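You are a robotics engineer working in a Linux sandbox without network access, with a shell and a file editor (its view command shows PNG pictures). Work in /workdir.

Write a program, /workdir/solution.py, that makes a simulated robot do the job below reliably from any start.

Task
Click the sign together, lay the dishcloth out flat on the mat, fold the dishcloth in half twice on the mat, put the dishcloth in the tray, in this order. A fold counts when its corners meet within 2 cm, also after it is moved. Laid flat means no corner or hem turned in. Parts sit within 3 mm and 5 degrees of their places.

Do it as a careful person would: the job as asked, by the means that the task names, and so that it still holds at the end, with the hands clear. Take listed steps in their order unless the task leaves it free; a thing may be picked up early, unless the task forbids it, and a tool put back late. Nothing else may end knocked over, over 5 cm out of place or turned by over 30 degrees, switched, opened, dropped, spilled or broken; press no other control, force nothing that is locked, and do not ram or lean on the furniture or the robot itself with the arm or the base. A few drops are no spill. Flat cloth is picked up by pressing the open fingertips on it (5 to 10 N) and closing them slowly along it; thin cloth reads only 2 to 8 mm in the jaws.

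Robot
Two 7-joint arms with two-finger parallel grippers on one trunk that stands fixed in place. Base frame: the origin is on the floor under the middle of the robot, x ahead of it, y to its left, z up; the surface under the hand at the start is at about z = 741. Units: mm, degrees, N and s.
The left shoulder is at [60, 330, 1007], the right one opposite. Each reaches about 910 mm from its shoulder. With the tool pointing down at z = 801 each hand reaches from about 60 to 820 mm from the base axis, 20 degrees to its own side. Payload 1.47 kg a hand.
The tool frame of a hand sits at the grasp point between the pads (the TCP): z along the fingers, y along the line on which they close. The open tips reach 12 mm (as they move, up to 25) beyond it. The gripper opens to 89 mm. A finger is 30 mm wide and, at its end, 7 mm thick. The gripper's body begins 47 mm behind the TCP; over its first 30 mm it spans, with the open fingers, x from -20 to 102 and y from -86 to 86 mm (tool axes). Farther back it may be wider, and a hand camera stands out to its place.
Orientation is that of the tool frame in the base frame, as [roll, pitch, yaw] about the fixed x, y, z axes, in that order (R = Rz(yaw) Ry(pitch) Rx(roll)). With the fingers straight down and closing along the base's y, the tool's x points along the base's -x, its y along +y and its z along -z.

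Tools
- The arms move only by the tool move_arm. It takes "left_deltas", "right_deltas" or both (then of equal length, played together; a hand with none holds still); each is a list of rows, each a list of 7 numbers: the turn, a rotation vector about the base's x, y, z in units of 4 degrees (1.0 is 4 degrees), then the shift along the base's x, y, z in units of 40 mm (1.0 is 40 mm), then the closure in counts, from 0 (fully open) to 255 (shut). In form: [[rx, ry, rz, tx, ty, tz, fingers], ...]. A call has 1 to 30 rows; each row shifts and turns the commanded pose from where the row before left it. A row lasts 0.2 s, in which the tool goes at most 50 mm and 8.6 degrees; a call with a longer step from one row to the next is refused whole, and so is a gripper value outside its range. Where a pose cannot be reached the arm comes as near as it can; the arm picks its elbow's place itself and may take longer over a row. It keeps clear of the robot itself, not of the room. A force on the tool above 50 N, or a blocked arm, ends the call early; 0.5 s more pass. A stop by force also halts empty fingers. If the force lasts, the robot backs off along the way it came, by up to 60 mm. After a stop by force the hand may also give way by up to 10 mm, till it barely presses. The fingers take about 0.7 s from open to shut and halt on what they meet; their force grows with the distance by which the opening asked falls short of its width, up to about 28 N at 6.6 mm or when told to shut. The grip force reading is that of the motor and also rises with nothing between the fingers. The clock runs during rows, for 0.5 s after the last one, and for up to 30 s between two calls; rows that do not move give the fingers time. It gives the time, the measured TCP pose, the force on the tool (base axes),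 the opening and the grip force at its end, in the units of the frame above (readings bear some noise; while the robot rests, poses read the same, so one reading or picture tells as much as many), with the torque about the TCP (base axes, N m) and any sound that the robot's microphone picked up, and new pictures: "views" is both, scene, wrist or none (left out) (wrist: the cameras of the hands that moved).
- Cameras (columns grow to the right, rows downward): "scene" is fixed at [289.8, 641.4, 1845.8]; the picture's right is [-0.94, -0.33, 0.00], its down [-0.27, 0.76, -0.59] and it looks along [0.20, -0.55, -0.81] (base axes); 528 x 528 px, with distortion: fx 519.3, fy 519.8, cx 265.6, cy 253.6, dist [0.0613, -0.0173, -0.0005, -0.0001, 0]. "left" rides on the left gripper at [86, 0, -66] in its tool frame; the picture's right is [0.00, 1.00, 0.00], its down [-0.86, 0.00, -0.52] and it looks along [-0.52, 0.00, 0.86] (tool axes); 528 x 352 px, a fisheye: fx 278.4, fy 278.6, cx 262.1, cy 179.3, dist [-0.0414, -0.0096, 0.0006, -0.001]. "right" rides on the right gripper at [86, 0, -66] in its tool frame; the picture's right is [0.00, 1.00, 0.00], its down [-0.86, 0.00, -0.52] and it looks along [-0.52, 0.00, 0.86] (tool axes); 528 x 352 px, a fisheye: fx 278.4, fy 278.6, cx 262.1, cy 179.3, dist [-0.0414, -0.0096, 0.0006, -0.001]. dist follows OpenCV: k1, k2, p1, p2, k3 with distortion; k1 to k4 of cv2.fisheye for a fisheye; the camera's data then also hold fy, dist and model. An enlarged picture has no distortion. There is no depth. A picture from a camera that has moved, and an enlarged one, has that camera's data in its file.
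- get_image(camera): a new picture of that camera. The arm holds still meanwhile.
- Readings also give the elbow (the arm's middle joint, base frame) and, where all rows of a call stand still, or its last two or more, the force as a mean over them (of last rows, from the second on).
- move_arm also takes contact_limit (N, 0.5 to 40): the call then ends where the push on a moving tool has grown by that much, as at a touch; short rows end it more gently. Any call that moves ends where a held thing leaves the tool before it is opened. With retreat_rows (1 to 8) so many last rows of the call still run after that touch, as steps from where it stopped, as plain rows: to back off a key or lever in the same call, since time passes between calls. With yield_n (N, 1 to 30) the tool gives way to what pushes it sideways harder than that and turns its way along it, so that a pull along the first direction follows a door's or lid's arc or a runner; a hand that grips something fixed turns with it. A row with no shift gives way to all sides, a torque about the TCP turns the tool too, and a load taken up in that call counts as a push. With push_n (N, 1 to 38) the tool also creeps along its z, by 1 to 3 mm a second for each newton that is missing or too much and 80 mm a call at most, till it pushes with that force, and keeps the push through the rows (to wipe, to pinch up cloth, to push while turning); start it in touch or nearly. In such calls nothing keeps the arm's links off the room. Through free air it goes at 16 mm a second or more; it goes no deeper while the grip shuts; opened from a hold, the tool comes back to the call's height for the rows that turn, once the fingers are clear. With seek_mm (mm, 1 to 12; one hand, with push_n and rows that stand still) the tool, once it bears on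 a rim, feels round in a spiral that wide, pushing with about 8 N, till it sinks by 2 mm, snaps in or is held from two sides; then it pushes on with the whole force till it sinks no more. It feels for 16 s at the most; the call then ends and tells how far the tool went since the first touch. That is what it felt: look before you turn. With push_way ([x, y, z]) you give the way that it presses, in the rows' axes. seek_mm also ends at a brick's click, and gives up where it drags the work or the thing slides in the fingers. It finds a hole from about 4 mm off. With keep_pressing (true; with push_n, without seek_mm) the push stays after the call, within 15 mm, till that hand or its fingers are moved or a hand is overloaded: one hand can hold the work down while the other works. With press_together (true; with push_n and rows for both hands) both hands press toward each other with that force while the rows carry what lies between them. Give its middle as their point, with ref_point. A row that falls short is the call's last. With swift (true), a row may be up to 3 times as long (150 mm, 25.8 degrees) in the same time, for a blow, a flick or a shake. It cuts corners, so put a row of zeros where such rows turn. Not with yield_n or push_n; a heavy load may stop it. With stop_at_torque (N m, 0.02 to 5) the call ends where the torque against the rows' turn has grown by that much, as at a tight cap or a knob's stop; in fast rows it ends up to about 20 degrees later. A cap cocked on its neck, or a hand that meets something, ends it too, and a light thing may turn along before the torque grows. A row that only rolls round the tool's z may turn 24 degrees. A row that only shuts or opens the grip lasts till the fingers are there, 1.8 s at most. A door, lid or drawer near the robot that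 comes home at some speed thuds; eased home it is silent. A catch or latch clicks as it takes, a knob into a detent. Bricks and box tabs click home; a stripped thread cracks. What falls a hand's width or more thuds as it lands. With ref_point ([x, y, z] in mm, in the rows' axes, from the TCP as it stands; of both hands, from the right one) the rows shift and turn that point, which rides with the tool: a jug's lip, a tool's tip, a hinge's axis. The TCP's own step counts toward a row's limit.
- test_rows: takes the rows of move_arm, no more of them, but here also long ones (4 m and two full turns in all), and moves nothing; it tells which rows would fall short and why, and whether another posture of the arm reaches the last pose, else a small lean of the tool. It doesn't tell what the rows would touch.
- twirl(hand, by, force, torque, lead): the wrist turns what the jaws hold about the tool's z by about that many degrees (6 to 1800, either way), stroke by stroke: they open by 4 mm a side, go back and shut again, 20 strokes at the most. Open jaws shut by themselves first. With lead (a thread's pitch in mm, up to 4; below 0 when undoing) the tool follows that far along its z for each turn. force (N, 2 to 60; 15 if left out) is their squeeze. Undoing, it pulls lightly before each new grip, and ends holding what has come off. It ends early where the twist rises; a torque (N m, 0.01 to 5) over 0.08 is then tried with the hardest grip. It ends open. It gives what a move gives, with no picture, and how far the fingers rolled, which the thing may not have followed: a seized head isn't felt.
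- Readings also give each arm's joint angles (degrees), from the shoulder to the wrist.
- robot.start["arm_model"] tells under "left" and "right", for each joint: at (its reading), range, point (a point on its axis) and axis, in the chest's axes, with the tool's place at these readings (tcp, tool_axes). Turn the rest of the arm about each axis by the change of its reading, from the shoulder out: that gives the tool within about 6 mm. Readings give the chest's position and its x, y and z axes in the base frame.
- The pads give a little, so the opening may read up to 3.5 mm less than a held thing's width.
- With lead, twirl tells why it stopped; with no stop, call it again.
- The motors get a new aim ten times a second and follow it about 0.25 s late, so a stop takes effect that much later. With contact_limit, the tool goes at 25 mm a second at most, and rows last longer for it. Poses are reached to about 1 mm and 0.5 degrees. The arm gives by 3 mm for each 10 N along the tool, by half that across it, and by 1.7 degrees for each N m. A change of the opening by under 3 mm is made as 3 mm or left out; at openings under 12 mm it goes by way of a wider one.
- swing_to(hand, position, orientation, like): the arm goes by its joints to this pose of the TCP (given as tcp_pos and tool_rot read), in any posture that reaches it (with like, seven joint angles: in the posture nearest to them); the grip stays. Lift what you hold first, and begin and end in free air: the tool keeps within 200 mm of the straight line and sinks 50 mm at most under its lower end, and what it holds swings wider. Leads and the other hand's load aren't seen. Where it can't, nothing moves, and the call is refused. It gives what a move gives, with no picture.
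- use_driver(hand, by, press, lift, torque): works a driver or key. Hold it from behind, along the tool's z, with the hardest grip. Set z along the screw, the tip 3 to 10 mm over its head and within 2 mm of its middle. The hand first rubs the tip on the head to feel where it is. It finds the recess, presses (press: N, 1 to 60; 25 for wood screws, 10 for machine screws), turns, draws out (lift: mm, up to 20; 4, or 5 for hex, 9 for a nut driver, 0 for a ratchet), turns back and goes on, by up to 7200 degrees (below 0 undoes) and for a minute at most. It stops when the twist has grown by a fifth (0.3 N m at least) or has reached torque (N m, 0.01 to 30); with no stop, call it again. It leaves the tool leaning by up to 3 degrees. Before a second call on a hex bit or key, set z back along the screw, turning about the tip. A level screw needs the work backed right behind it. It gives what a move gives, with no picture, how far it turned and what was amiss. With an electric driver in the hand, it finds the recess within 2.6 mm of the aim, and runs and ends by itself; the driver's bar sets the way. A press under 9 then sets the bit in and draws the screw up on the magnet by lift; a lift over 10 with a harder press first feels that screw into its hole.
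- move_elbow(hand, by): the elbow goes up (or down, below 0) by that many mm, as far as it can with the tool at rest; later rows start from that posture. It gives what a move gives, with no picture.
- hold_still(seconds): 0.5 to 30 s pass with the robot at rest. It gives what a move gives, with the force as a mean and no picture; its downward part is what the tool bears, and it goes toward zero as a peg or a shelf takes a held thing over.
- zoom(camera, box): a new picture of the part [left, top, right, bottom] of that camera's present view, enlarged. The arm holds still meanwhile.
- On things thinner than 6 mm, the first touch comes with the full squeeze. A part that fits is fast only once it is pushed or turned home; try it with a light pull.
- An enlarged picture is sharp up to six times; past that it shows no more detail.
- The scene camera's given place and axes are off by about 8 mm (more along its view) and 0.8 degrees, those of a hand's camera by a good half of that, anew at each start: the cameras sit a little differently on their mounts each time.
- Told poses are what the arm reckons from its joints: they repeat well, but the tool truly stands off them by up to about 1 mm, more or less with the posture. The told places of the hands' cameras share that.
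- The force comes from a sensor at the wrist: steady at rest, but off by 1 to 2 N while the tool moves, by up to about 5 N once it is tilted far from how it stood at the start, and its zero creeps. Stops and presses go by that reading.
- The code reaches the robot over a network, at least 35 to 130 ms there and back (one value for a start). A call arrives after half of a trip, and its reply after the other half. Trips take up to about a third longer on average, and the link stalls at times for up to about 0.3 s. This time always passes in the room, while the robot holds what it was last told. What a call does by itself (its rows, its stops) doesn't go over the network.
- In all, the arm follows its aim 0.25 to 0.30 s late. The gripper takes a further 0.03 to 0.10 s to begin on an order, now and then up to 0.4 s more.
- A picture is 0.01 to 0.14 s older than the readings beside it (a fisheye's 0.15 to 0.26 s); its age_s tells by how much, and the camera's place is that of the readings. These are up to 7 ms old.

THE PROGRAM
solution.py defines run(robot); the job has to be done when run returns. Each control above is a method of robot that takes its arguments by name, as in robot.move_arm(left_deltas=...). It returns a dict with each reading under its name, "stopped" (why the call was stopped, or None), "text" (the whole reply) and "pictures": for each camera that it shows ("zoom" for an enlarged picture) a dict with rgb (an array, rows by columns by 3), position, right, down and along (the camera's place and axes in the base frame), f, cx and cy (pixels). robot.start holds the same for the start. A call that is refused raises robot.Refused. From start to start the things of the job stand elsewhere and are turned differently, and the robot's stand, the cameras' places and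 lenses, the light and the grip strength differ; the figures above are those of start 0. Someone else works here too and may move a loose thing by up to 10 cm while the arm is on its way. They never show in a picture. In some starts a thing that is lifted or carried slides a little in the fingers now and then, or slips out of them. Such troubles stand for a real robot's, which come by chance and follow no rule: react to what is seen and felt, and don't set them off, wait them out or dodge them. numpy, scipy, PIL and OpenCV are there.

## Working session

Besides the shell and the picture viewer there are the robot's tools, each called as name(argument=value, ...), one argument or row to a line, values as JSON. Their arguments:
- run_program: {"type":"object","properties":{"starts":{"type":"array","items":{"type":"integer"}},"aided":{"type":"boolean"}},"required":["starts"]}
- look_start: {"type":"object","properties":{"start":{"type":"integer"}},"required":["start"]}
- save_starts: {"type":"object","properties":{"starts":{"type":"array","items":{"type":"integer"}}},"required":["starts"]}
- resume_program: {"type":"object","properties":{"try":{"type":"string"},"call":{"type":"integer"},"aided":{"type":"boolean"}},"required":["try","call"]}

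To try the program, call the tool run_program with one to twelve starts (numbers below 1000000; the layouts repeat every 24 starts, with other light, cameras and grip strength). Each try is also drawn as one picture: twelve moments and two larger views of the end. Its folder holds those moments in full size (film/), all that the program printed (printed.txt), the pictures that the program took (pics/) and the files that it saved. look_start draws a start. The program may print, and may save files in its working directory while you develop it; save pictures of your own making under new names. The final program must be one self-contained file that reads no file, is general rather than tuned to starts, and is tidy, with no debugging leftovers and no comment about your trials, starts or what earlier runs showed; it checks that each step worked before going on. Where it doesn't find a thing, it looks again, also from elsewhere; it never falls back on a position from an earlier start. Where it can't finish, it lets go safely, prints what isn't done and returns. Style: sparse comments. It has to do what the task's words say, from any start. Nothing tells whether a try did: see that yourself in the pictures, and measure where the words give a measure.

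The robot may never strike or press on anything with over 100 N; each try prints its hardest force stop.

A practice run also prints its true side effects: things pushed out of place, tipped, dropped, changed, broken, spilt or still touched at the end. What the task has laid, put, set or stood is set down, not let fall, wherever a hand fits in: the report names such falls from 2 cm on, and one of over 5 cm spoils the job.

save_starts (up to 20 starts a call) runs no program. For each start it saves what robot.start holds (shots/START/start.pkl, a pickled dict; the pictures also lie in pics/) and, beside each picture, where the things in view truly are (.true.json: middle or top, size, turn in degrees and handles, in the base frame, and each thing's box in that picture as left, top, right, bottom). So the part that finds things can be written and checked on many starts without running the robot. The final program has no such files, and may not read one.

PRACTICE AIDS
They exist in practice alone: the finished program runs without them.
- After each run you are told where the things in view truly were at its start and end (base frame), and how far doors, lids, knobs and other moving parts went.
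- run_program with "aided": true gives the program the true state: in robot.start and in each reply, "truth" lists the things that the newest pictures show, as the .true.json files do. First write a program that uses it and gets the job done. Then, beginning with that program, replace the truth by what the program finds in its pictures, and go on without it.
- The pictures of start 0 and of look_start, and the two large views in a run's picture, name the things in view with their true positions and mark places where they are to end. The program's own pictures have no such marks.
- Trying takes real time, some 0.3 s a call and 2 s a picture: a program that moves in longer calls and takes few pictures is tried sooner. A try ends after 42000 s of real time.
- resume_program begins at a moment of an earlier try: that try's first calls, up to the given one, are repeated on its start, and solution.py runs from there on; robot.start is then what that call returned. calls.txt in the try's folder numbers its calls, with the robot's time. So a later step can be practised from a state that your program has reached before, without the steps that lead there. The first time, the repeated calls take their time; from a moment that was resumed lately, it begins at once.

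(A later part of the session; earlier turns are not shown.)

```bash
cd /workdir && cat src/e_chart.py src/f_plan.py
```

```text
# ---------------------------------------------------------------- finding things

# Ranges of log R/G, log B/G and log G, each less the table's own.
SHADES = {
    "table": ((-0.09, 0.06), (-0.10, 0.20), (-1.2, 0.5)),
    "mat": ((0.04, 0.135), (-0.32, -0.19), (-0.3, 0.5)),
    "tray": ((-0.14, 0.15), (-0.45, -0.15), (0.42, 2)),
    "paper": ((0.11, 0.25), (-0.30, -0.12), (0.05, 2)),
    "black": ((0.08, 0.26), (-0.25, -0.09), (-1.5, -0.1)),
    "steel": ((0.09, 0.24), (-0.225, -0.08), (0.0, 2)),
    "red": ((0.62, 3), (-0.45, 0.05), (-1.5, 0.3)),
    "yellow": ((0.1, 0.55), (-3, -0.58), (-1, 2)),
    "brown": ((0.27, 0.62), (-0.95, -0.37), (-0.9, 0.6)),
    "cloth": ((0.145, 3), (-0.37, -0.19), (-1.3, 2)),
}
CELL = 2.0
KIT = ((Foot, 1), (Card, 1), (Clip, 1), (Frame, 1), (Post, 2))
OUTLOOKS = {"left": ((430, 400), (640, 420), (640, 140)), "right": ((640, -60), (640, -350), (440, -130))}


def shades(view):
    """The picture's colours less those of the table, which is the bluest large thing in it."""
    r, g, b = np.log(cv2.GaussianBlur(view.rgb, (0, 0), 0.9) + 4).transpose(2, 0, 1)
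    colours = np.stack([r - g, b - g, g], -1)
    lit = colours[g > np.percentile(g, 90) - 1.3]
    blueness = lit[:, 1] - lit[:, 0]
    mode = np.percentile(blueness, 96)
    for _ in range(3):
        mode = np.median(blueness[np.abs(blueness - mode) < 0.08])
    return colours - np.median(lit[np.abs(blueness - mode) < 0.08], 0)


def grown(mask, mm):
    """The mask grown by so many millimetres, or shrunk if below zero."""
    if mm < 0:
        return ~grown(~mask, -mm)
    return cv2.distanceTransform(np.uint8(~mask), cv2.DIST_L2, 5) <= mm / CELL


def largest(mask):
    _, labels, stats, _ = cv2.connectedComponentsWithStats(np.uint8(mask))
    return labels == 1 + stats[1:, 4].argmax() if len(stats) > 1 else mask


def footprint(pieces, half):
    mask = np.zeros((2 * half + 1, 2 * half + 1), np.uint8)
    for piece in pieces:
        cv2.fillConvexPoly(mask, cv2.convexHull(np.int32((piece[:, 1::-1] / CELL + half) * 16)), 1, shift=4)
    return mask > 0


def share(layer, mask):
    """The mean of a layer under a mask, for each place of the mask."""
    return cv2.filter2D(layer, -1, np.float32(mask) / mask.sum(), borderType=cv2.BORDER_CONSTANT)


class Chart:
    """The table seen from above, put together from wide pictures."""

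    def __init__(self, views, low=(130, -720), high=(1030, 800)):
        self.views = views
        self.grid = np.stack(np.meshgrid(*(np.arange(a, a + (b - a) // (4 * CELL) * 4 * CELL - 1, CELL) for a, b in zip(low[:2], high[:2])), indexing="ij"), -1)
        self.colours = [shades(view) for view in views]
        self.free = [~own_hand(view, 5 if view.mount.any() else 16) & (colours[..., 2] > -1.7)
                     for view, colours in zip(views, self.colours)]

    def cover(self, pieces, margin=5):
        """Leaves out whatever these pieces account for."""
        self.free = [free & ~stencil(view, pieces, margin) for view, free in zip(self.views, self.free)]

    def layer(self, shade, z):
        """For each cell at this height, how far the pictures show this shade there; steep views count most."""
        coarse = cv2.resize(self.grid, None, fx=0.25, fy=0.25)
        points = np.dstack([coarse, np.full(coarse.shape[:2], z)])
        low, high = np.transpose(SHADES[shade])
        shown, seen = 0, 0.02
        for view, colours, free in zip(self.views, self.colours, self.free):
            pixels, weight = (cv2.resize(np.float32(values), self.grid.shape[1::-1])
                              for values in (view.project(points), unit(view.origin - points)[..., 2] ** 6))
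            match = ((colours > low) & (colours < high)).all(-1) & free
            both = cv2.remap(np.float32(np.dstack([match, free])), pixels, None, cv2.INTER_LINEAR)
            shown, seen = shown + both[..., 0] * weight, seen + both[..., 1] * weight
        return shown / seen

    def best(self, score, yaws):
        """The best value, place and yaw of a map that is made for each yaw."""
        found = []
        for yaw in yaws:
            values = score(turn(Z, yaw))
            cell = np.unravel_index(values.argmax(), values.shape)
            found.append((values[cell], at(self.grid[cell], TABLE), yaw))
        return max(found, key=lambda way: way[0])

    def slab(self, evidence, size, yaws):
        piece = block((-size[0] / 2, size[0] / 2), (-size[1] / 2, size[1] / 2), (0,))

        def score(R):
            return share(evidence, footprint([piece @ R.T], int(norm(piece[0]) / CELL) + 2))

        return self.best(score, self.best(score, yaws)[2] + np.arange(-2, 2.1, 0.5))

    def find(self, kind, allowed):
        """Score and pose for each way in which such a part may lie, the likeliest first."""
        found = [(self.spot(kind, R, allowed), handicap) for R, handicap in kind.lies]
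        return [way[0] for way in sorted(found, key=lambda way: way[1] - way[0][0])]

    def spot(self, kind, R, allowed):
        """Score and pose of the likeliest part of this kind that lies in orientation R, at any yaw."""
        model = kind(Z * 0, R)
        pieces = placed(model.solid, -model.centre, R)
        floor, top = np.vstack(pieces)[:, 2].min(), np.vstack(pieces)[:, 2].max()
        cuts = [(self.layer(kind.shade, round(TABLE + kind.raised + (top - floor) * level)),
                 [piece * kind.core for piece in pieces if piece[:, 2].min() <= floor + (top - floor) * level <= piece[:, 2].max()])
                for level in kind.levels]
        clutter = 0.5 * self.layer("cloth", 741) + self.layer("brown", 750) if kind is Post else 0

        def score(spin):
            masks = [footprint(placed(cut, 0, spin), 44) for _, cut in cuts]
            around = grown(masks[0], 20) & ~grown(masks[0], 10)
            inside = np.mean([share(layer, mask) for (layer, _), mask in zip(cuts, masks)], 0)
            return (inside - share(0.7 * cuts[0][0] + clutter, around)) * allowed

        value, p, yaw = self.best(score, range(0, 360 if kind is Frame else 180, 10))
        return value, (p + Z * (kind.raised - floor) - turn(Z, yaw) @ model.centre, turn(Z, yaw) @ R)


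def look_over(rig, shift=0):
    """Wide pictures of the whole table, each with the camera that took it."""
    views = {}
    for hand in rig.hands:
        hand.other.park()
        hand.grip(89)
        for place in OUTLOOKS[hand.side]:
            place = at(place, TABLE) + shift * Y - abs(shift) * X
            R = tool(0 if place[0] > 560 else hand.outward(place), 31)
            hand.go(hand.eye.pose(place, R, 390), R)
            views[hand.eye.wide()] = hand.eye
    return views


def find_furniture(rig, chart):
    """Places the table's edges, the mat, the leaflet and the carton."""
    table, paper = chart.layer("table", 741), chart.layer("paper", 741)
    rig.low, rig.high = np.percentile(chart.grid[grown(grown(table > 0.5, -8), 8)], (0.05, 99.95), axis=0)
    sure, p, yaw = chart.slab(chart.layer("mat", 741) - table, (330, 460), range(-16, 17, 4))
    rig.mat = at(p, MAT), yaw

    def foot_line(R):
        bands = ([block((0, 24), (-210, 210), (0,))], [block((-20, 0), (-210, 210), (0,))],
                 [block((0, 24), (212 * s, 240 * s), (0,)) for s in (1, -1)])
        return sum(share(layer, footprint(placed(band, 0, R), 130)) for layer, band in zip((paper, table, table / 2), bands))

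    upright, p, yaw = chart.best(foot_line, range(-40, 41, 2))
    if sure < 0.5 or upright < 1.5:
        raise Failed("the mat and the leaflet are not in sight")
    R = turn(Z, yaw)
    rig.fixtures = {"leaflet": [Box(p + R @ (96 + 46 * s, 0, 133), R @ turn(Y, -19 * s), (12, 424, 284)) for s in (1, -1)]}
    brown = largest(grown(grown(chart.layer("brown", 810) > 0.5, -25), 25))
    if brown.any():
        middle, size, yaw = cv2.minAreaRect(np.float32(chart.grid[brown]))
        rig.fixtures["carton"] = [Box(at(middle, TABLE + 58), turn(Z, yaw), (*np.maximum(np.add(size, 30), 200), 116))]


def find_tray(rig, chart):
    evidence = chart.layer("tray", 803) - chart.layer("table", 803) - chart.layer("mat", 803)
    evidence -= chart.grid[..., 1] > rig.mat[0][1] - 150
    sure, p, yaw = chart.slab(evidence, (406, 274), range(-90, 90, 4))
    dbg2('tray sure %.2f' % sure, p, yaw)  #dbg
    if sure < 0.3:
        raise Failed("the tray is not in sight")
    rig.fixtures["tray"] = [Box(p + Z * 32, turn(Z, yaw), (412, 280, 64))]


def mask_known(rig, chart, sought=None):
    """Covers all that is known in the pictures and returns the cells in which a part could be."""
    lettering = Box(rig.mat[0] - heading(rig.mat[1]) * 141, turn(Z, rig.mat[1]), (16, 120, 1))
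    for view, free in zip(chart.views, chart.free):
        ground = view.onto(np.indices(view.size).T, TABLE)[..., :2]
        free &= ((ground > rig.low + 10) & (ground < rig.high - 10)).all(-1)
    for box in itertools.chain([lettering], *(boxes for name, boxes in rig.fixtures.items()
                                              if name != "block" or type(sought) is not Card)):
        chart.cover([box.lattice()], 4)
    for part in rig.parts:
        if not part.stands_on(sought):
            chart.cover(part.pieces(), 2)
    allowed = ((chart.grid > rig.low + 25) & (chart.grid < rig.high - 25)).all(-1)
    return allowed & (rig.fixtures["leaflet"][0].distance(np.dstack([chart.grid, np.full(allowed.shape, TABLE)])) > 4)


def find_parts(rig, views):
    """Adds the parts that are not accounted for, leaving out places where a closer look has shown nothing."""
    chart = Chart(views, rig.low, rig.high)
    free = mask_known(rig, chart) * np.clip(1.25 - norm(chart.grid - rig.mat[0][:2]) / 1500, 0, 1)
    for kind, count in KIT:
        allowed = free.copy()
        for part in rig.doubted:
            allowed *= (norm(chart.grid - part.centre[:2]) > 30) | (type(part) is not kind)
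        for _ in range(count - len(rig.all(kind))):
            sure, pose = chart.find(kind, allowed)[0]
            if sure > 0.33:
                rig.parts.append(kind(*pose))
                chart.cover(rig.parts[-1].pieces(), 6)


def settle_on(rig, part, views, reach):
    """Fits a part that rests on the table; returns the share of its outline that the pictures confirm."""
    lean, rise = 3 if part.name == "card" else 0, 0.3 if views[0].mount.any() else 5
    return measure(rig, part, views, (reach, reach, rise), (lean, 0, reach),
                   [r for r in (12, 8, 5, 3, 2, 1, 0.6) if r <= 1.5 * reach], turn(Z, bearing(part.R[:, 0])))


def recognise(rig, part, eye):
    """Searches for the part around its last place and measures it."""
    kind, before = type(part), part.pose
    chart = Chart([eye.wide()], part.centre - 170, part.centre + 170)
    nearness = np.clip(1.1 - norm(chart.grid - part.centre[:2]) / 400, 0, 1)
    found = chart.find(kind, mask_known(rig, chart, part) * nearness)
    if found[0][0] < 0.25:
        return False
    sightings = [kind(p, R @ turn(Z, 180) if kind is Foot and R[:, 0] @ part.R[:, 0] < 0 else R)
                 for sure, (p, R) in found[:None if rig.disturbed else 1] if sure > 0.25]
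    view, fits = eye.zoom(sightings[0].centre, 170), []
    for guess in (guess for sighting in sightings for guess in sighting.guesses()):
        part.place(*guess)
        fits.append((settle_on(rig, part, [view], 6) - 0.17 * (kind is Post and part.upright), part.pose))
    support, pose = max(fits, key=lambda way: way[0])
    part.confirmed = support > 0.63
    part.place(*(pose if part.confirmed else before))
    if part.confirmed:
        part.read(view)
        chart.cover(part.pieces(), 3)
        cloth = grown(grown(chart.layer("cloth", TABLE + 5) > 0.5, -6), 6)
        part.touches_cloth = (cloth & (norm(chart.grid - part.centre[:2]) < 30)).sum() > 10
        dbg2('near cloth', part.name, np.min(norm(chart.grid - part.centre[:2])[cloth], initial=200).round(), part.touches_cloth)  #dbg
        if kind is Card:
            rig.fixtures["block"] = [Box(at(part.p, TABLE + 10), turn(Z, bearing(part.R[:, 0])), (76, 28, 20))]
    return part.confirmed


def inspect(rig, part):
    """Looks at a part from close by, from several places if need be; tells whether it is there."""
    hands = sorted((hand for hand in rig.hands if not hand.held), key=lambda hand: norm(part.p - hand.chain.shoulder))
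    tried = []
    for hand in hands:
        spots = hand.eye.vantages(part.centre, hand.outward(part.p) + np.arange(-70, 71, 35), (20, 35, 50), (250,), alone=True)

        def drawback(spot):
            ray = unit(part.centre - spot[0] - spot[1] @ hand.eye.place)
            return (spot[3] + 8 * (1 + ray[2]) + 12 * abs(abs(ray @ part.R[:, 1]) - part.facing)
                    + sum(max(0, 40 - norm(turn_between(R, spot[1]))) for R in tried) / 4)

        for _ in range(min(len(spots), 3 - len(tried))):
            spot = min(spots, key=drawback)
            tried.append(spot[1])
            hand.other.park()
            hand.grip(89)
            hand.go(*spot[:3])
            if recognise(rig, part, hand.eye):
                return True
    return False


def take_stock(rig, views, kinds):
    """Finds parts in the wide pictures and keeps those of these kinds only if a closer look bears them out."""
    for _ in range(4):
        find_parts(rig, views)
        wrong = [part for kind in kinds for part in rig.all(kind) if not (part.host or part.confirmed or inspect(rig, part))]
        rig.doubted += wrong
        rig.parts = [part for part in rig.parts if part not in wrong]
        if not wrong:
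            return


def survey(rig):
    """Charts the table and calibrates both cameras on the sign's foot."""
    views = {}
    for shift in (0, 60, -60):
        views.update(look_over(rig, shift))
        try:
            chart = Chart(list(views))
            find_furniture(rig, chart)
            find_tray(rig, chart)
            take_stock(rig, list(views), [Foot])
            for foot, hand in itertools.product(rig.all(Foot), rig.hands):
                if not hand.eye.calibrated:
                    calibrate(hand, foot)
        except Failed as why:
            print(f"Looking again: {why}.")
        if all(hand.eye.calibrated for hand in rig.hands):
            break
        rig.parts, rig.doubted = [], []
    else:
        raise Failed("the things on the table were not found")
    chart = Chart([view.mounted(eye.mount) for view, eye in views.items()])
    find_furniture(rig, chart)
    find_tray(rig, chart)
    rig.parts = rig.all(Foot)
    take_stock(rig, chart.views, [kind for kind, _ in KIT])


# ---------------------------------------------------------------- choosing grips

HOVER = 50.0


def compose(pose, local):
    return pose[0] + pose[1] @ local[0], pose[1] @ local[1]


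def opening_for(width):
    return float(np.clip(width + 15, 28, 89))


def effort(hand, grips, poses, part=None):
    """How hard each grip is in each pose, infinite if impossible: as the part is taken, or as the given part is held."""
    cost, free = np.full((len(grips), len(poses)), np.inf), []
    for (i, grip), (j, pose) in itertools.product(enumerate(grips), enumerate(poses)):
        p, R = compose(pose, grip.hold if part else grip.take)
        if norm(p - 240 * R[:, 2] - hand.chain.shoulder) > 760 or R[2, 2] > -0.1:
            continue
        balls = hand.shape(p + np.outer((0, 0.4, 1), Z * HOVER), np.tile(R, (3, 1, 1)), opening_for(grip.width))
        above = balls[0, :, 2] - balls[0, :, 3] - TABLE
        gap = hand.rig.clearance(balls, [part], floor=False).min()
        if gap > 2 and above.min() > -1 and above[balls[0, :, 3] > 8].min() > 5:
            free.append((i, j, p, R, max(0, 6 - gap) / 2))
    if free:
        i, j, p, R, tight = map(np.array, zip(*free))
        q, strain = hand.chain.postures(p, R)
        strain = np.maximum(strain, hand.chain.solve(p + Z * HOVER, R, q, relax=0)[1])
        clear = hand.rig.clearance(hand.chain.links(q), [part]) > 10
        cost[i, j] = np.where((strain < 25) & clear, strain + tight, np.inf)
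    return cost


def best_few(hand, grips, cost, count):
    order = np.argsort(cost)[:min(count, np.isfinite(cost).sum())]
    return hand, [grips[i] for i in order], np.array(cost)[order]


def cheapest(ways, poses, part):
    """For each pose, the (cost, hand, grip) that brings the part there best."""
    best = [(np.inf, None, None)] * len(poses)
    for hand, grips, cost in ways:
        total = effort(hand, grips, poses, part) + cost[:, None]
        for j in range(len(poses) if grips else 0):
            if total[:, j].min() < best[j][0]:
                best[j] = total[:, j].min(), hand, grips[total[:, j].argmin()]
    return best


def plan(rig, part, seat, spot):
    """Hand, grip, pose and whether that is the seat or only a step toward it on the spot; None if no hand can take the part."""
    seats, rests = [(seat[0], seat[1] @ turn(Z, spin)) for spin in part.spins], part.rests(spot)
    grips = part.grips()
    costs = [effort(hand, grips, [part.pose])[:, 0] + [grip.drawback for grip in grips] for hand in rig.hands]

    def takes(suitable, count):
        return [best_few(hand, grips, np.where(suitable, cost, np.inf), count) for hand, cost in zip(rig.hands, costs)]

    plans = [(*way, pose, True) for way, pose in zip(cheapest(takes([grip.firm for grip in grips], 20), seats, part), seats)]
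    if min(way[0] for way in plans) > 9 and rests:
        finals = [grip for grip in type(part)(*rests[0]).grips() if grip.firm and grip.drawback < 2]
        onward = [best_few(hand, finals, effort(hand, finals, seats, part).min(1) + [grip.drawback for grip in finals], 4)
                  for hand in rig.hands]
        rise = np.array([rests[0][1][2] @ grip.hold[1] for grip in grips])
        first = cheapest(takes((rise[:, 0] > -0.7) & (rise[:, 2] < -0.45), 8), rests, part)
        for (cost, hand, grip), then, pose in zip(first, cheapest(onward, rests, part), rests):
            plans.append((0.6 * (cost + then[0]) + 5, hand, grip, pose, False))
    if min(way[0] for way in plans) > 25 and rests:
        shifts = part.shifts(spot)
        plans += [(25 + cost, hand, grip, pose, False) for (cost, hand, grip), pose in zip(cheapest(takes(True, 8), shifts, part), shifts)]
    best = min(plans, key=lambda way: way[0])
    return best[1:] if best[0] < 60 else None


def way_out(rig, part, spot):
    """The stance in which the nearly shut fingertips, pressing on the part, draw it to where it lies freer."""
    shifts = np.array([heading(yaw) * length for yaw in range(0, 360, 15) for length in (45, 85, 125)])
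    steps = np.linspace(0, shifts, 13).swapaxes(0, 1)
    gaps = rig.clearance(part.balls() + np.pad(steps, ((0, 0), (0, 0), (0, 1)))[:, :, None], [part], floor=False)
    ends = part.centre + shifts
    merit = np.minimum(gaps[:, -1], 70) - norm(ends - spot) / 4
    possible = (gaps.min(1) > np.minimum(gaps[:, 0], 6) - 1.5) & ((ends[:, :2] > rig.low + 60) & (ends[:, :2] < rig.high - 60)).all(1)
    top = at(part.pieces()[0].mean(0), part.pieces()[0][:, 2].max() + 3)
    length = bearing(part.R[:, 2 if type(part) is Post else 0])
    tools = [(tool(length + spin, tilt, roll), abs(tilt) / 10 + abs(roll) / 6)
             for spin in (0, 180) for tilt in (0, 25, -25, 45) for roll in (0, 20, -20, 35, -35)]
    for i in sorted(np.flatnonzero(possible), key=lambda i: -merit[i])[:6]:
        tracks = [[(top + step - R[:, 2] * tip(10) + Z * 15 * abs(R[2, 0]), R) for step in steps[i]] for R, _ in tools]
        choices = [stance for hand in rig.hands for stance in stances(hand, tracks, 10, np.array([cost for _, cost in tools]), 4, [part])]
        if choices:
            return easiest(choices)
    raise Failed(f"no hand can get at the {part.name}")
```

```bash
cd /workdir && cat src/h_cloth.py src/i_fold.py
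```

```text
# ---------------------------------------------------------------- seeing the cloth

OPEN, HALF, QUARTER = (400, 282), (400, 141), (200, 141)
CORNERS = np.array([(-1, -1), (1, -1), (1, 1), (-1, 1)])


class Cloth:
    """The cloth's outline as a rectangle of the given size; x runs along it, to the left or away from the robot."""

    def __init__(self, chart, size):
        fabric, ground = chart.layer("cloth", MAT + 1), sum(chart.layer(shade, MAT + 1) for shade in ("mat", "table", "tray"))
        ground = np.minimum(ground, 1)
        mask = largest(grown(grown(grown(fabric > 0.5, 3), -8), 5))
        self.size, self.area = np.array(size, float), mask.sum() * CELL ** 2
        self.match, self.p, self.yaw = chart.slab(np.float32(mask) - ground, size, range(-44, 136, 4))
        fall = np.dstack(np.gradient(cv2.GaussianBlur(np.float32(mask), (0, 0), 1.5)))
        rim = mask & ~grown(mask, -CELL) & grown(ground > 0.5, 8)
        self.rim = (chart.grid[rim] - unit(fall[rim] + 1e-9) * CELL / 2 - self.p[:2]) @ self.R[:2, :2]
        self.corners = np.array([self.point(self.corner(signs)) for signs in CORNERS])

    R = property(lambda self: turn(Z, self.yaw))

    @property
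    def warp(self):
        """How far the worst corner lies from that of a true rectangle."""
        ideal, seen = (CORNERS * self.size / 2) @ (1, 1j), (self.corners - self.corners.mean(0)) @ (1, 1j, 0)
        return np.abs(seen - ideal * np.exp(1j * np.angle(np.vdot(ideal, seen)))).max()

    def is_neat(self, match=0.88):
        return self.match > match and 0.9 < self.area / self.size.prod() < 1.15

    def point(self, local):
        return at(self.p + self.R[:, :2] @ local, MAT)

    def edge(self, axis, sign, place, reach=40):
        """Where the outline crosses this axis on this side, at a place along the other axis."""
        across, along = self.rim[:, axis], self.rim[:, 1 - axis]
        near = ((np.abs(across - sign * self.size[axis] / 2) < 25) & (np.abs(along - place) < reach)
                & (np.abs(along) < self.size[1 - axis] / 2 - 14))
        if near.sum() < 8:
            return sign * self.size[axis] / 2
        return least_squares(lambda v: v[0] + v[1] * (along[near] - place) - across[near],
                             (np.median(across[near]), 0), loss="soft_l1").x[0]

    def corner(self, signs):
        return np.array([self.edge(axis, signs[axis], signs[1 - axis] * self.size[1 - axis] / 2, 90) for axis in (0, 1)])


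def look_down(hand, place):
    """A list with a wide picture of this place from above; it is empty if the hand cannot get there."""
    spots = hand.eye.vantages(place, (0, hand.outward(place)), (31, 40, 50), (400,), 12)
    hand.grip(89)
    for spot in sorted(spots, key=lambda spot: spot[3] + 10 * spot[1][2, 2] + 4 * abs(spot[1][1, 0]))[:2]:
        with contextlib.suppress(Failed):
            hand.go(*spot[:3])
            return [hand.eye.wide()]
    return []


def bare_chart(rig, views, leftmost=np.inf):
    if not views:
        raise Failed("no camera can be brought over the cloth")
    chart = Chart(views, rig.low - 12, np.minimum(rig.high, (np.inf, leftmost)))
    mask_known(rig, chart)
    return chart


def see_cloth(rig, centre, size):
    """Measures the cloth in a picture by each hand."""
    views = []
    for hand in rig.hands:
        hand.other.park()
        views += look_down(hand, centre + Y * hand.sign * size[0] / 5)
    return Cloth(bare_chart(rig, views), size)


# ---------------------------------------------------------------- laying the cloth out

Stance = collections.namedtuple("Stance", "cost hand track posture bodies")


def stances(hand, tracks, opening, drawbacks=0, marks=7, ignore=()):
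    """Those tracks of poses that the arm can follow, the easiest first."""
    marks = np.linspace(0, len(tracks[0]) - 1, marks).astype(int)
    p, R = (np.array([[track[i][k] for track in tracks] for i in marks]) for k in (0, 1))
    first, worst = hand.chain.postures(p[0] + Z * 60, R[0])
    q, bodies = first, []
    for pose in zip(p, R):
        q, strain = hand.chain.solve(*pose, q, relax=6)
        worst = np.maximum(worst, strain)
        bodies.append(hand.body(q, opening))
    bodies = np.stack(bodies, 1)
    gap = hand.rig.clearance(bodies, ignore, floor=False).min(1)
    cost = worst + np.maximum(0, 25 - gap) / 3 + drawbacks
    return [Stance(cost[i], hand, tracks[i], first[i], bodies[i]) for i in cost.argsort() if worst[i] < 15 and gap[i] > 4]


def easiest(choices):
    if not choices:
        raise Failed("the hand cannot reach the cloth")
    return min(choices, key=lambda stance: stance.cost)


def best_pair(lefts, rights, apart=45):
    """The easiest two stances in which the arms keep apart."""
    for pair in sorted(itertools.product(lefts, rights), key=lambda pair: pair[0].cost + pair[1].cost)[:1500]:
        a, b = (stance.bodies[:, stance.bodies[0, :, 3] > 10] for stance in pair)
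        if (norm(a[:, :, None, :3] - b[:, None, :, :3]) - a[:, :, None, 3] - b[:, None, :, 3]).min() > apart:
            return pair
    raise Failed("the hands cannot reach the cloth")


def together(hands, tracks, **options):
    """Plays the tracks to their ends; cloth that merely brushes past open fingers is no reason to stop."""
    rig = hands[0].rig
    while tracks[0]:
        stopped = rig.play(dict(zip(hands, tracks)), **options)
        if stopped and ("left the tool" not in stopped or all(track[0][2] is None and hand.opening == 0
                                                              for hand, track in zip(hands, tracks))):
            raise Failed(stopped)
        tracks = [track[rig.rows_played:] for track in tracks]


def approach(chosen, opening):
    """Brings the hands to just above the beginnings of their tracks."""
    hands = [stance.hand for stance in chosen]
    order = sorted(chosen, key=lambda stance: stance.hand.sign * stance.track[0][0][1])
    order[0].hand.other.park()
    for stance in order:
        stance.hand.grip(opening)
        stance.hand.go(stance.track[0][0] + Z * 60, stance.track[0][1], stance.posture)
    together(hands, [[(stance.track[0][0] + Z * z, None, None) for z in (40, 22, 10, 5, 5)] for stance in chosen])
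    return hands


def rise(hands):
    together(hands, [[(hand.aim_p + Z * z, None, None) for z in (8, 20, 40, 65, 90)] for hand in hands])


def pressings(hand, way, places):
    """Stances for pressing on one of these places of the cloth (along, across, drawback) as it goes its way."""
    tracks, drawbacks = [], []
    for (along, across, drawback), spin, tilt in itertools.product(places, range(0, 360, 45), (0, 22)):
        tips = [at(pose, MAT) + turn(Z, pose[2]) @ (along, across, 0) for pose in way]
        tools = [tool(pose[2] + spin, tilt) for pose in way]
        if min(p[0] for p in tips) > hand.rig.low[0] + 36:
            tracks.append([(p - R[:, 2] * tip(45) + Z * 15 * sin(tilt), R) for p, R in zip(tips, tools)])
            drawbacks.append(drawback + tilt / 3)
    return stances(hand, tracks, 45, np.array(drawbacks)) if tracks else []


def slide(chosen, opening=45):
    """Draws what lies under the fingertips along."""
    hands = approach(chosen, opening)
    press = dict(push_n=6, push_way=[0, 0, -1])
    together(hands, [[(None, None, None)] * 5 for _ in hands], **press)
    together(hands, [[(at(p, stance.hand.aim_p[2]), R, None) for p, R in stance.track] for stance in chosen], **press)
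    rise(hands)


def uncover(rig):
    """Draws the cloth back from the parts, as far as it can hang over the table's edge without sliding off."""
    if rig.uncovered:
        return
    cloth = see_cloth(rig, rig.mat[0] + Y * 350, OPEN)
    report(rig, cloth, 'cover')  #dbg
    far = (cloth.corners[1] + cloth.corners[2]) / 2
    pull = min(85, far[0] - rig.low[0] - 250)
    if pull > 20 and abs(cloth.yaw) < 40:
        way = np.linspace(at(cloth.p, cloth.yaw), at(cloth.p - X * pull, cloth.yaw), 8)
        choices = []
        for hand in rig.hands:
            sides = hand.sign * np.array([105, 75, 45])
            alongs = (rig.low[0] + 42 + pull - cloth.p[0] + sides * sin(cloth.yaw)) / cos(cloth.yaw)
            choices.append(pressings(hand, way, list(zip(alongs, sides, (0, 2, 5)))))
        slide(best_pair(*choices))
    rig.uncovered = True
    for part in rig.parts:
        part.confirmed &= norm(part.p - far) > 220


def way_round(cloth, centre, yaw):
    """Poses (x, y, yaw) that swing the cloth round its far corner, which first draws back from what stands behind."""
    corner = np.array([200, -141, 0])
    start, end = cloth.p + cloth.R @ corner, centre + turn(Z, yaw) @ corner
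    way = []
    for t in np.linspace(0, 1, 2 + int((7 * abs(yaw - cloth.yaw) + norm(end - start)) / 18)):
        shares = (min(1, 2.5 * t), t * t, 0) if start[0] > end[0] else (min(1, 2.5 * t), t, 0)
        now = cloth.yaw + (yaw - cloth.yaw) * t
        way.append(at(start + (end - start) * shares - turn(Z, now) @ corner, now))
    return way


def swing_round(rig, cloth, centre, yaw):
    way = way_round(cloth, centre, yaw)
    pair = best_pair(pressings(rig.left, way, [(160, -105, 0), (125, -105, 3), (160, -60, 3), (165, -10, 6)]),
                     pressings(rig.right, way, [(along, -105, along / 15 + 11) for along in range(-135, 70, 20)]))
    dbg('slide', [(float(s.cost.round(1)), fmt((s.track[0][0] - cloth.p) @ cloth.R)) for s in pair])  #dbg
    slide(pair)


def square_up(rig, cloth, centre, yaw):
    """Draws the two corners of one long edge to their places, which pulls the rest straight."""
    R = turn(Z, yaw)
    misses = CORNERS * OPEN / 2 - ((cloth.corners - centre) @ R)[:, :2]
    pair = max(((1, 0), (2, 3)), key=lambda pair: sum(norm(misses[i]) + misses[i, 1] * CORNERS[i, 1] for i in pair))
    choices = []
    for hand, i in zip(rig.hands, pair):
        begin = cloth.corners[i] - R[:, :2] @ (CORNERS[i] * 36)
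        end = begin + R[:, :2] @ (misses[i] + CORNERS[i] * (2, 0))
        choices.append(pressings(hand, np.linspace(at(begin, yaw), at(end, yaw), 8), [(0, 0, 0)]))
    dbg('square', pair, fmt(misses))  #dbg
    slide(best_pair(*choices))


def lay_out(rig, place):
    centre, yaw = rig.mat
    hem = centre + np.linspace((-141, -200, 10), (141, -200, 10), 9)
    goal = centre + Y * np.clip(35 - rig.fixtures["tray"][0].distance(hem).min(), 0, 14)
    for warp in (6, 6, 6, 7, 8, 10, 12):
        cloth = see_cloth(rig, place, OPEN)
        report(rig, cloth, 'open')  #dbg
        on_mat = (np.abs((cloth.corners - centre) @ turn(Z, yaw))[:, :2] < (160, 226)).all()
        if on_mat and cloth.warp < warp:
            return cloth
        if norm(cloth.p - goal) > 45 or abs(cloth.yaw - yaw - 90) > 12:
            swing_round(rig, cloth, goal, yaw + 90)
        else:
            square_up(rig, cloth, goal, yaw + 90)
        place = centre
    raise Hopeless("the cloth could not be laid out on the mat")


# ---------------------------------------------------------------- folding

DOWN = [0, 0, -1]
END_BITE, SPINE_BITE = 44, 30


def ease(n):
    return (1 - cos(180 * ramp(n))) / 2


@contextlib.contextmanager
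def hollow_tray(rig):
    """Lets the tray count by its sloping walls alone."""
    tray = rig.fixtures["tray"][0]
    rig.fixtures["tray"] = [Box(tray.centre + tray.R[:, axis] * sign * (tray.half[axis] - inset), tray.R @ turn((Y, -X)[axis], sign * lean),
                                np.where(np.arange(3) == axis, 6, (*(2 * tray.half[:2]), 64 / cos(lean))))
                            for axis, inset, lean in ((0, 33, 45), (1, 22, 32)) for sign in (1, -1)]
    try:
        yield tray
    finally:
        rig.fixtures["tray"] = [tray]


def strip_place(rig):
    """Place and direction for the first fold: in easy reach, pointing at the tray, and so far from it that a hand gets at its end."""
    first = rig.mat[0] + X * np.clip(CFG['px'] - rig.mat[0][0], -30, 30)
    yaw = np.clip(bearing(first - X * 22 - tray_goal(rig.fixtures["tray"][0], first)), 90 - CFG['al'], 90 + CFG['al'])
    places = first + np.outer(range(0, 91, 5), Y)
    shapes = rig.right.shape(places - heading(yaw) * 188 + Z * tip(52), np.tile(tool(yaw - 90), (len(places), 1, 1)), 52)
    with hollow_tray(rig):
        return places[np.minimum(rig.clearance(shapes, floor=False), 12).argmax()], yaw


def tray_goal(tray, p):
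    """The point on the tray's long axis, near its middle, that is best reached from p."""
    return tray.centre + tray.R[:, 0] * np.clip((p - tray.centre) @ tray.R[:, 0], -CFG['gx'], CFG['gx'])


def fold_track(p, R, middle, goal, way, twist, hang=151):
    """Lifts the cloth till it hangs and lays it down, dragging the hem at first so that it trails."""
    lay = polyline([(-hang - 30, hang), (-hang - 15, hang - 20), (60 - hang, hang - 50), (-3, 11), (-2, 10)], 16)
    top = goal - way * (hang + 30)
    centres = ([(middle + Z * hang * t, 0) for t in (0, *ramp(12))]
               + [(middle + (top - middle) * t + Z * hang, t) for t in (*ease(14), 1, 1, 1)]
               + [(goal + way * d + Z * z, 1) for d, z in (*lay, (0, 7))])
    return [(centre + turn(Z, twist * t) @ (p - middle), turn(Z, twist * t) @ R) for centre, t in centres]


def bear_on(hands, push):
    """Presses the open fingertips down and rolls each tool till both its fingers bear alike."""
    idle = [(hand.force, hand.torque) for hand in hands]
    tools = [hand.aim_R for hand in hands]
    for rows in (8, 5, 5, 5, 5):
        together(hands, [[(None, R, None)] * rows for R in tools], push_n=push, push_way=DOWN)
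        axes, levers = [np.cross(R[:, 1], Z) for R in tools], []
        for hand, (force, torque), axis in zip(hands, idle, axes):
            load = hand.force - force
            levers.append((1000 * (hand.torque - torque) @ axis - tip(hand.opening) * load @ hand.R[:, 1]) / max(load[2], 3))
        dbg2('level', np.round(levers))  #dbg
        if np.abs(levers).max() < 4:
            break
        tools = [turn(axis, np.clip(lever, -35, 35) * push / 260) @ R for axis, lever, R in zip(axes, levers, tools)]


def pinch(hands, opening):
    together(hands, [[(None, None, None)] * 3] * len(hands))
    bear_on(hands, 8)
    closing = [(None, None, opening * (1 - t)) for t in ramp(10)] + [(None, None, 0)] * 2
    together(hands, [closing] * len(hands), push_n=8, push_way=DOWN)
    dbg2('pinch', [float(hand.width) for hand in hands])  #dbg
    if min(hand.width for hand in hands) < 1.2:
        together(hands, [[(hand.aim_p + Z * 6, None, w) for w in (20, 40, 50, 50)] for hand in hands])
        rise(hands)
        raise Failed("the cloth was not pinched")


def fold_lengthwise(rig, cloth, place, yaw):
    """Pinches both ends of the middle line, lifts the cloth till it hangs double and lays it down toward the robot."""
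    ends = (cloth.corners[1] + cloth.corners[2]) / 2, (cloth.corners[0] + cloth.corners[3]) / 2
    middle, along = (ends[0] + ends[1]) / 2, unit(ends[0] - ends[1])
    way, choices = heading(yaw + 90), []
    for hand, end in zip(rig.hands, ends):
        p = end - along * hand.sign * 22 + Z * tip(50)
        tracks = [fold_track(p, tool(bearing(along) + spin), middle, place + way * 70, way, yaw - bearing(along)) for spin in (0, 180)]
        choices.append(stances(hand, tracks, 50, marks=12))
    pair = best_pair(*choices)
    hands = approach(pair, 50)
    pinch(hands, 50)
    together(hands, [[(p, R, None) for p, R in stance.track[1:]] for stance in pair])
    dbg2('held', [float(h.width) for h in hands])  #dbg
    together(hands, [[(hand.aim_p + way * w / 2, None, w) for w in (10, 20, 30, 40, 50, 50)] for hand in hands])
    rise(hands)


def scoop(stance, outward, bite, thickness):
    """Takes all layers at an edge: one finger holds them down while the other, bearing on the mat, sweeps them up."""
    hand, opening, R, axis = stance.hand, bite + 8, stance.track[0][1], np.cross(outward, Z)
    roll, push = np.degrees(thickness / (opening + 7)), 11
    approach([stance], opening)
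    hand.play(hand.line(R=turn(axis, -roll) @ R) + [(None, None, None)] * 3)
    force, torque = hand.force, hand.torque
    for _ in range(5):
        together([hand], [[(None, turn(axis, -roll) @ R, None)] * 6], push_n=push)
        load = hand.force - force
        miss = 0.08 * (opening + 7) - (1000 * (hand.torque - torque) @ axis - tip(opening) * load @ outward) / max(load[2], 3)
        dbg2('miss %.1f roll %.2f' % (miss, roll), hand.p, load)  #dbg
        if abs(miss) < 4:
            break
        roll += np.clip(miss, -20, 20) * push / 220
    start = hand.aim_p
    sweep = [(start - outward * opening / 2 * t, turn(axis, -roll - 2.2 * t) @ R, opening * (1 - t)) for t in ramp(10)]
    if CFG['film'] and thickness>3:  #dbg
        snap=lambda: hand.eye.zoom(hand.p+hand.R[:,2]*15,75); snap()  #dbg
        for part in (sweep[:3],sweep[3:6]): together([hand],[part+[(None,None,None)]],push_n=push); snap()  #dbg
        sweep=[sweep[8][:2]+(0,),sweep[9]]  #dbg
    together([hand], [sweep + [(None, None, 0)] * 6], push_n=push)
    if CFG['film'] and thickness>3: snap()  #dbg
    low = hand.aim_p
    w = float(hand.width)  #dbg
    together([hand], [hand.line(low + Z * 30 - outward * 3, R, step=8) + [(None, None, None)] * 2])
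    dbg('scoop', w, float(hand.width))  #dbg
    if CFG['film'] and thickness>3: snap()  #dbg
    if hand.width < 0.78 * thickness:
        together([hand], [hand.line(low + Z * 10, step=8) + [(low + Z * 10 + outward * w / 2, None, w) for w in range(14, 85, 14)]])
        rise([hand])
        raise Failed("not all layers of the cloth were taken")


def flip_track(p, R, along, goal, pull):
    """Draws the scooped end back and carries it over; there one finger stays put while the end unrolls, then brushes over it."""
    lifted = p + along * (END_BITE / 2 + 7) + Z * 30
    begin = lifted - along * (pull + min(21, 3 * pull))
    end = goal - along * (pull + END_BITE + CFG['d1']) + Z * (16 + tip(0))
    drag = [lifted + (begin - lifted) * t for t in ease(8)]
    arc = [begin + (end - begin) * s + Z * 120 * sin(180 * t) for s, t in zip(ease(28), ramp(28))]
    release = [end + along * w / 2 for w in (12, 20, 30, 40, 50, 60, 70, 70)]
    brush = [end + along * (35 + d) - Z * z for d, z in polyline([(0, 0), (10, 16 - CFG['zb']), (42, 16 - CFG['zb']), (54, 0)], 9)]
    return [(q, R) for q in (p, *drag, *arc, *release, *brush)]


def fold_across(rig, strip):
    """Scoops up the right end and turns it over onto the other; returns where the cloth then lies."""
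    along, ends = strip.R[:, 0], []
    for end in (-1, 1):
        across = strip.edge(1, 1, end * 165) - 70
        ends.append(strip.point((strip.edge(0, end, across, 25), across)))
    p = ends[0] + along * (END_BITE / 2 - 4) + Z * (tip(END_BITE + 8) + 2)
    pull = np.clip((ends[1] - rig.mat[0]) @ along - 205, CFG['pull'], 70)
    goal = ends[1] + strip.R[:, 1] * (0.05 * pull - CFG['sh'])
    with hollow_tray(rig):
        tracks = [flip_track(p, tool(bearing(along) + spin), along, goal, pull) for spin in (90, -90)]
        stance = easiest([stance for hand in rig.hands for stance in stances(hand, tracks, END_BITE + 8, marks=16)])
    scoop(stance, -along, END_BITE, 2.2)
    rows = [(p, R, w) for (p, R), w in zip(stance.track[1:], [None] * 36 + [12, 20, 30, 40, 50, 60] + [70] * 20)]
    for phase in (rows[:22], rows[22:36], rows[36:44], rows[44:]):
        together([stance.hand], [phase])
        QUIETLY(laid, rig, {22: 'top %.0f' % pull, 14: 'down', 8: 'open'}.get(len(phase), 'brushed'), np.cross(Z, along), along)  #dbg
    rise([stance.hand])
    return ends[1] - along * (100 + pull)


# ---------------------------------------------------------------- putting the cloth away

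def see_tray(rig):
    """Places the tray afresh and returns a chart of it."""
    rig.left.park()
    tray = rig.fixtures["tray"][0]
    views = [view for d in (-70, 70) for view in look_down(rig.right, at(tray.centre, TABLE) + tray.R[:, 0] * d)]
    views = views or look_down(rig.right, at(tray.centre, TABLE) + (-60, 90, 0))
    if not views:
        raise Failed("no camera can be brought over the tray")
    find_tray(rig, Chart(views))
    centre = rig.fixtures["tray"][0].centre
    return Chart(views, centre - (210, 130, 0), centre + (210, 130, 0))


def ways_over(tray, p, outward):
    """Tracks that draw the cloth by its spine over the tray's rim and lay it on the floor behind."""
    across = tray.R[:, 1]
    goal = tray_goal(tray, p)
    ahead, length = unit(at(goal - p, 0)), norm(at(goal - p, 0))
    rim = length - 137 / abs(ahead @ across)
    way = polyline([(0, 30), (max(5, rim - 130), 35), (max(10, rim - 50), CFG['H']), (rim + 110, CFG['H']), (length + CFG['dx'], 24)], CFG['v'])
    for spin, lean in itertools.product((90, -90), (36, 28, 20, 12)):
        R, axis, twist = tool(bearing(outward) + spin), np.cross(Z, ahead), wrap(bearing(ahead) - bearing(outward))
        track = []
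        for i, (s, z) in enumerate(way):
            t = min(1, (i + 1) * CFG['v'] / 120)
            now = turn(axis, lean * t) @ turn(Z, twist * t) @ R
            track.append((at(p, MAT) + ahead * s + Z * z - now[:, 2] * tip(0), now))
        parted = track[-1][0] + turn(axis, lean) @ -ahead * 14
        leaving = [(parted + ahead * 35 * t + Z * 60 * t * t, now) for t in ramp(8)]
        yield [(p, R), *track, *leaving], (45 - lean) / 3


def put_away(rig, quarter, bite):
    """Scoops up the spine, which lies toward the tray, and draws the cloth in."""
    hand, outward = rig.right, -quarter.R[:, 0]
    p = quarter.point((quarter.edge(0, -1, CFG['so'], 25), CFG['so'])) - outward * (bite / 2 - 4) + Z * (tip(bite + 8) + 2)
    with hollow_tray(rig) as tray:
        tracks, drawbacks = zip(*ways_over(tray, p - outward * (bite / 2 + 7) + Z * 30, outward))
        stance = easiest(stances(hand, [[(p, track[0][1]), *track] for track in tracks], 34, np.array(drawbacks), 24))
    dbg2('way', stance.cost.round(1), stance.track[-1][1][:, 2], 'heading %.0f' % bearing(stance.track[-9][0] - p))  #dbg
    scoop(stance, outward, bite, 3.4)
    rows = [(p, R, None) for p, R in stance.track[2:]]
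    laid(rig, 's', np.cross(outward, Z), -outward)  #dbg
    together([hand], [rows[:-8]])
    QUIETLY(laid, rig, 'c', np.cross(outward, Z), -outward)  #dbg
    up = hand.aim_R[:, 1] * np.sign(hand.aim_R[2, 1])
    together([hand], [[(hand.aim_p + up * (w - 6) / 2, None, w) for w in (14, 22, 34, 34)] + rows[-8:]])
    rise([hand])
    hand.move(at(tray.centre, 960), tool(bearing(hand.aim_R[:, 0])))
```

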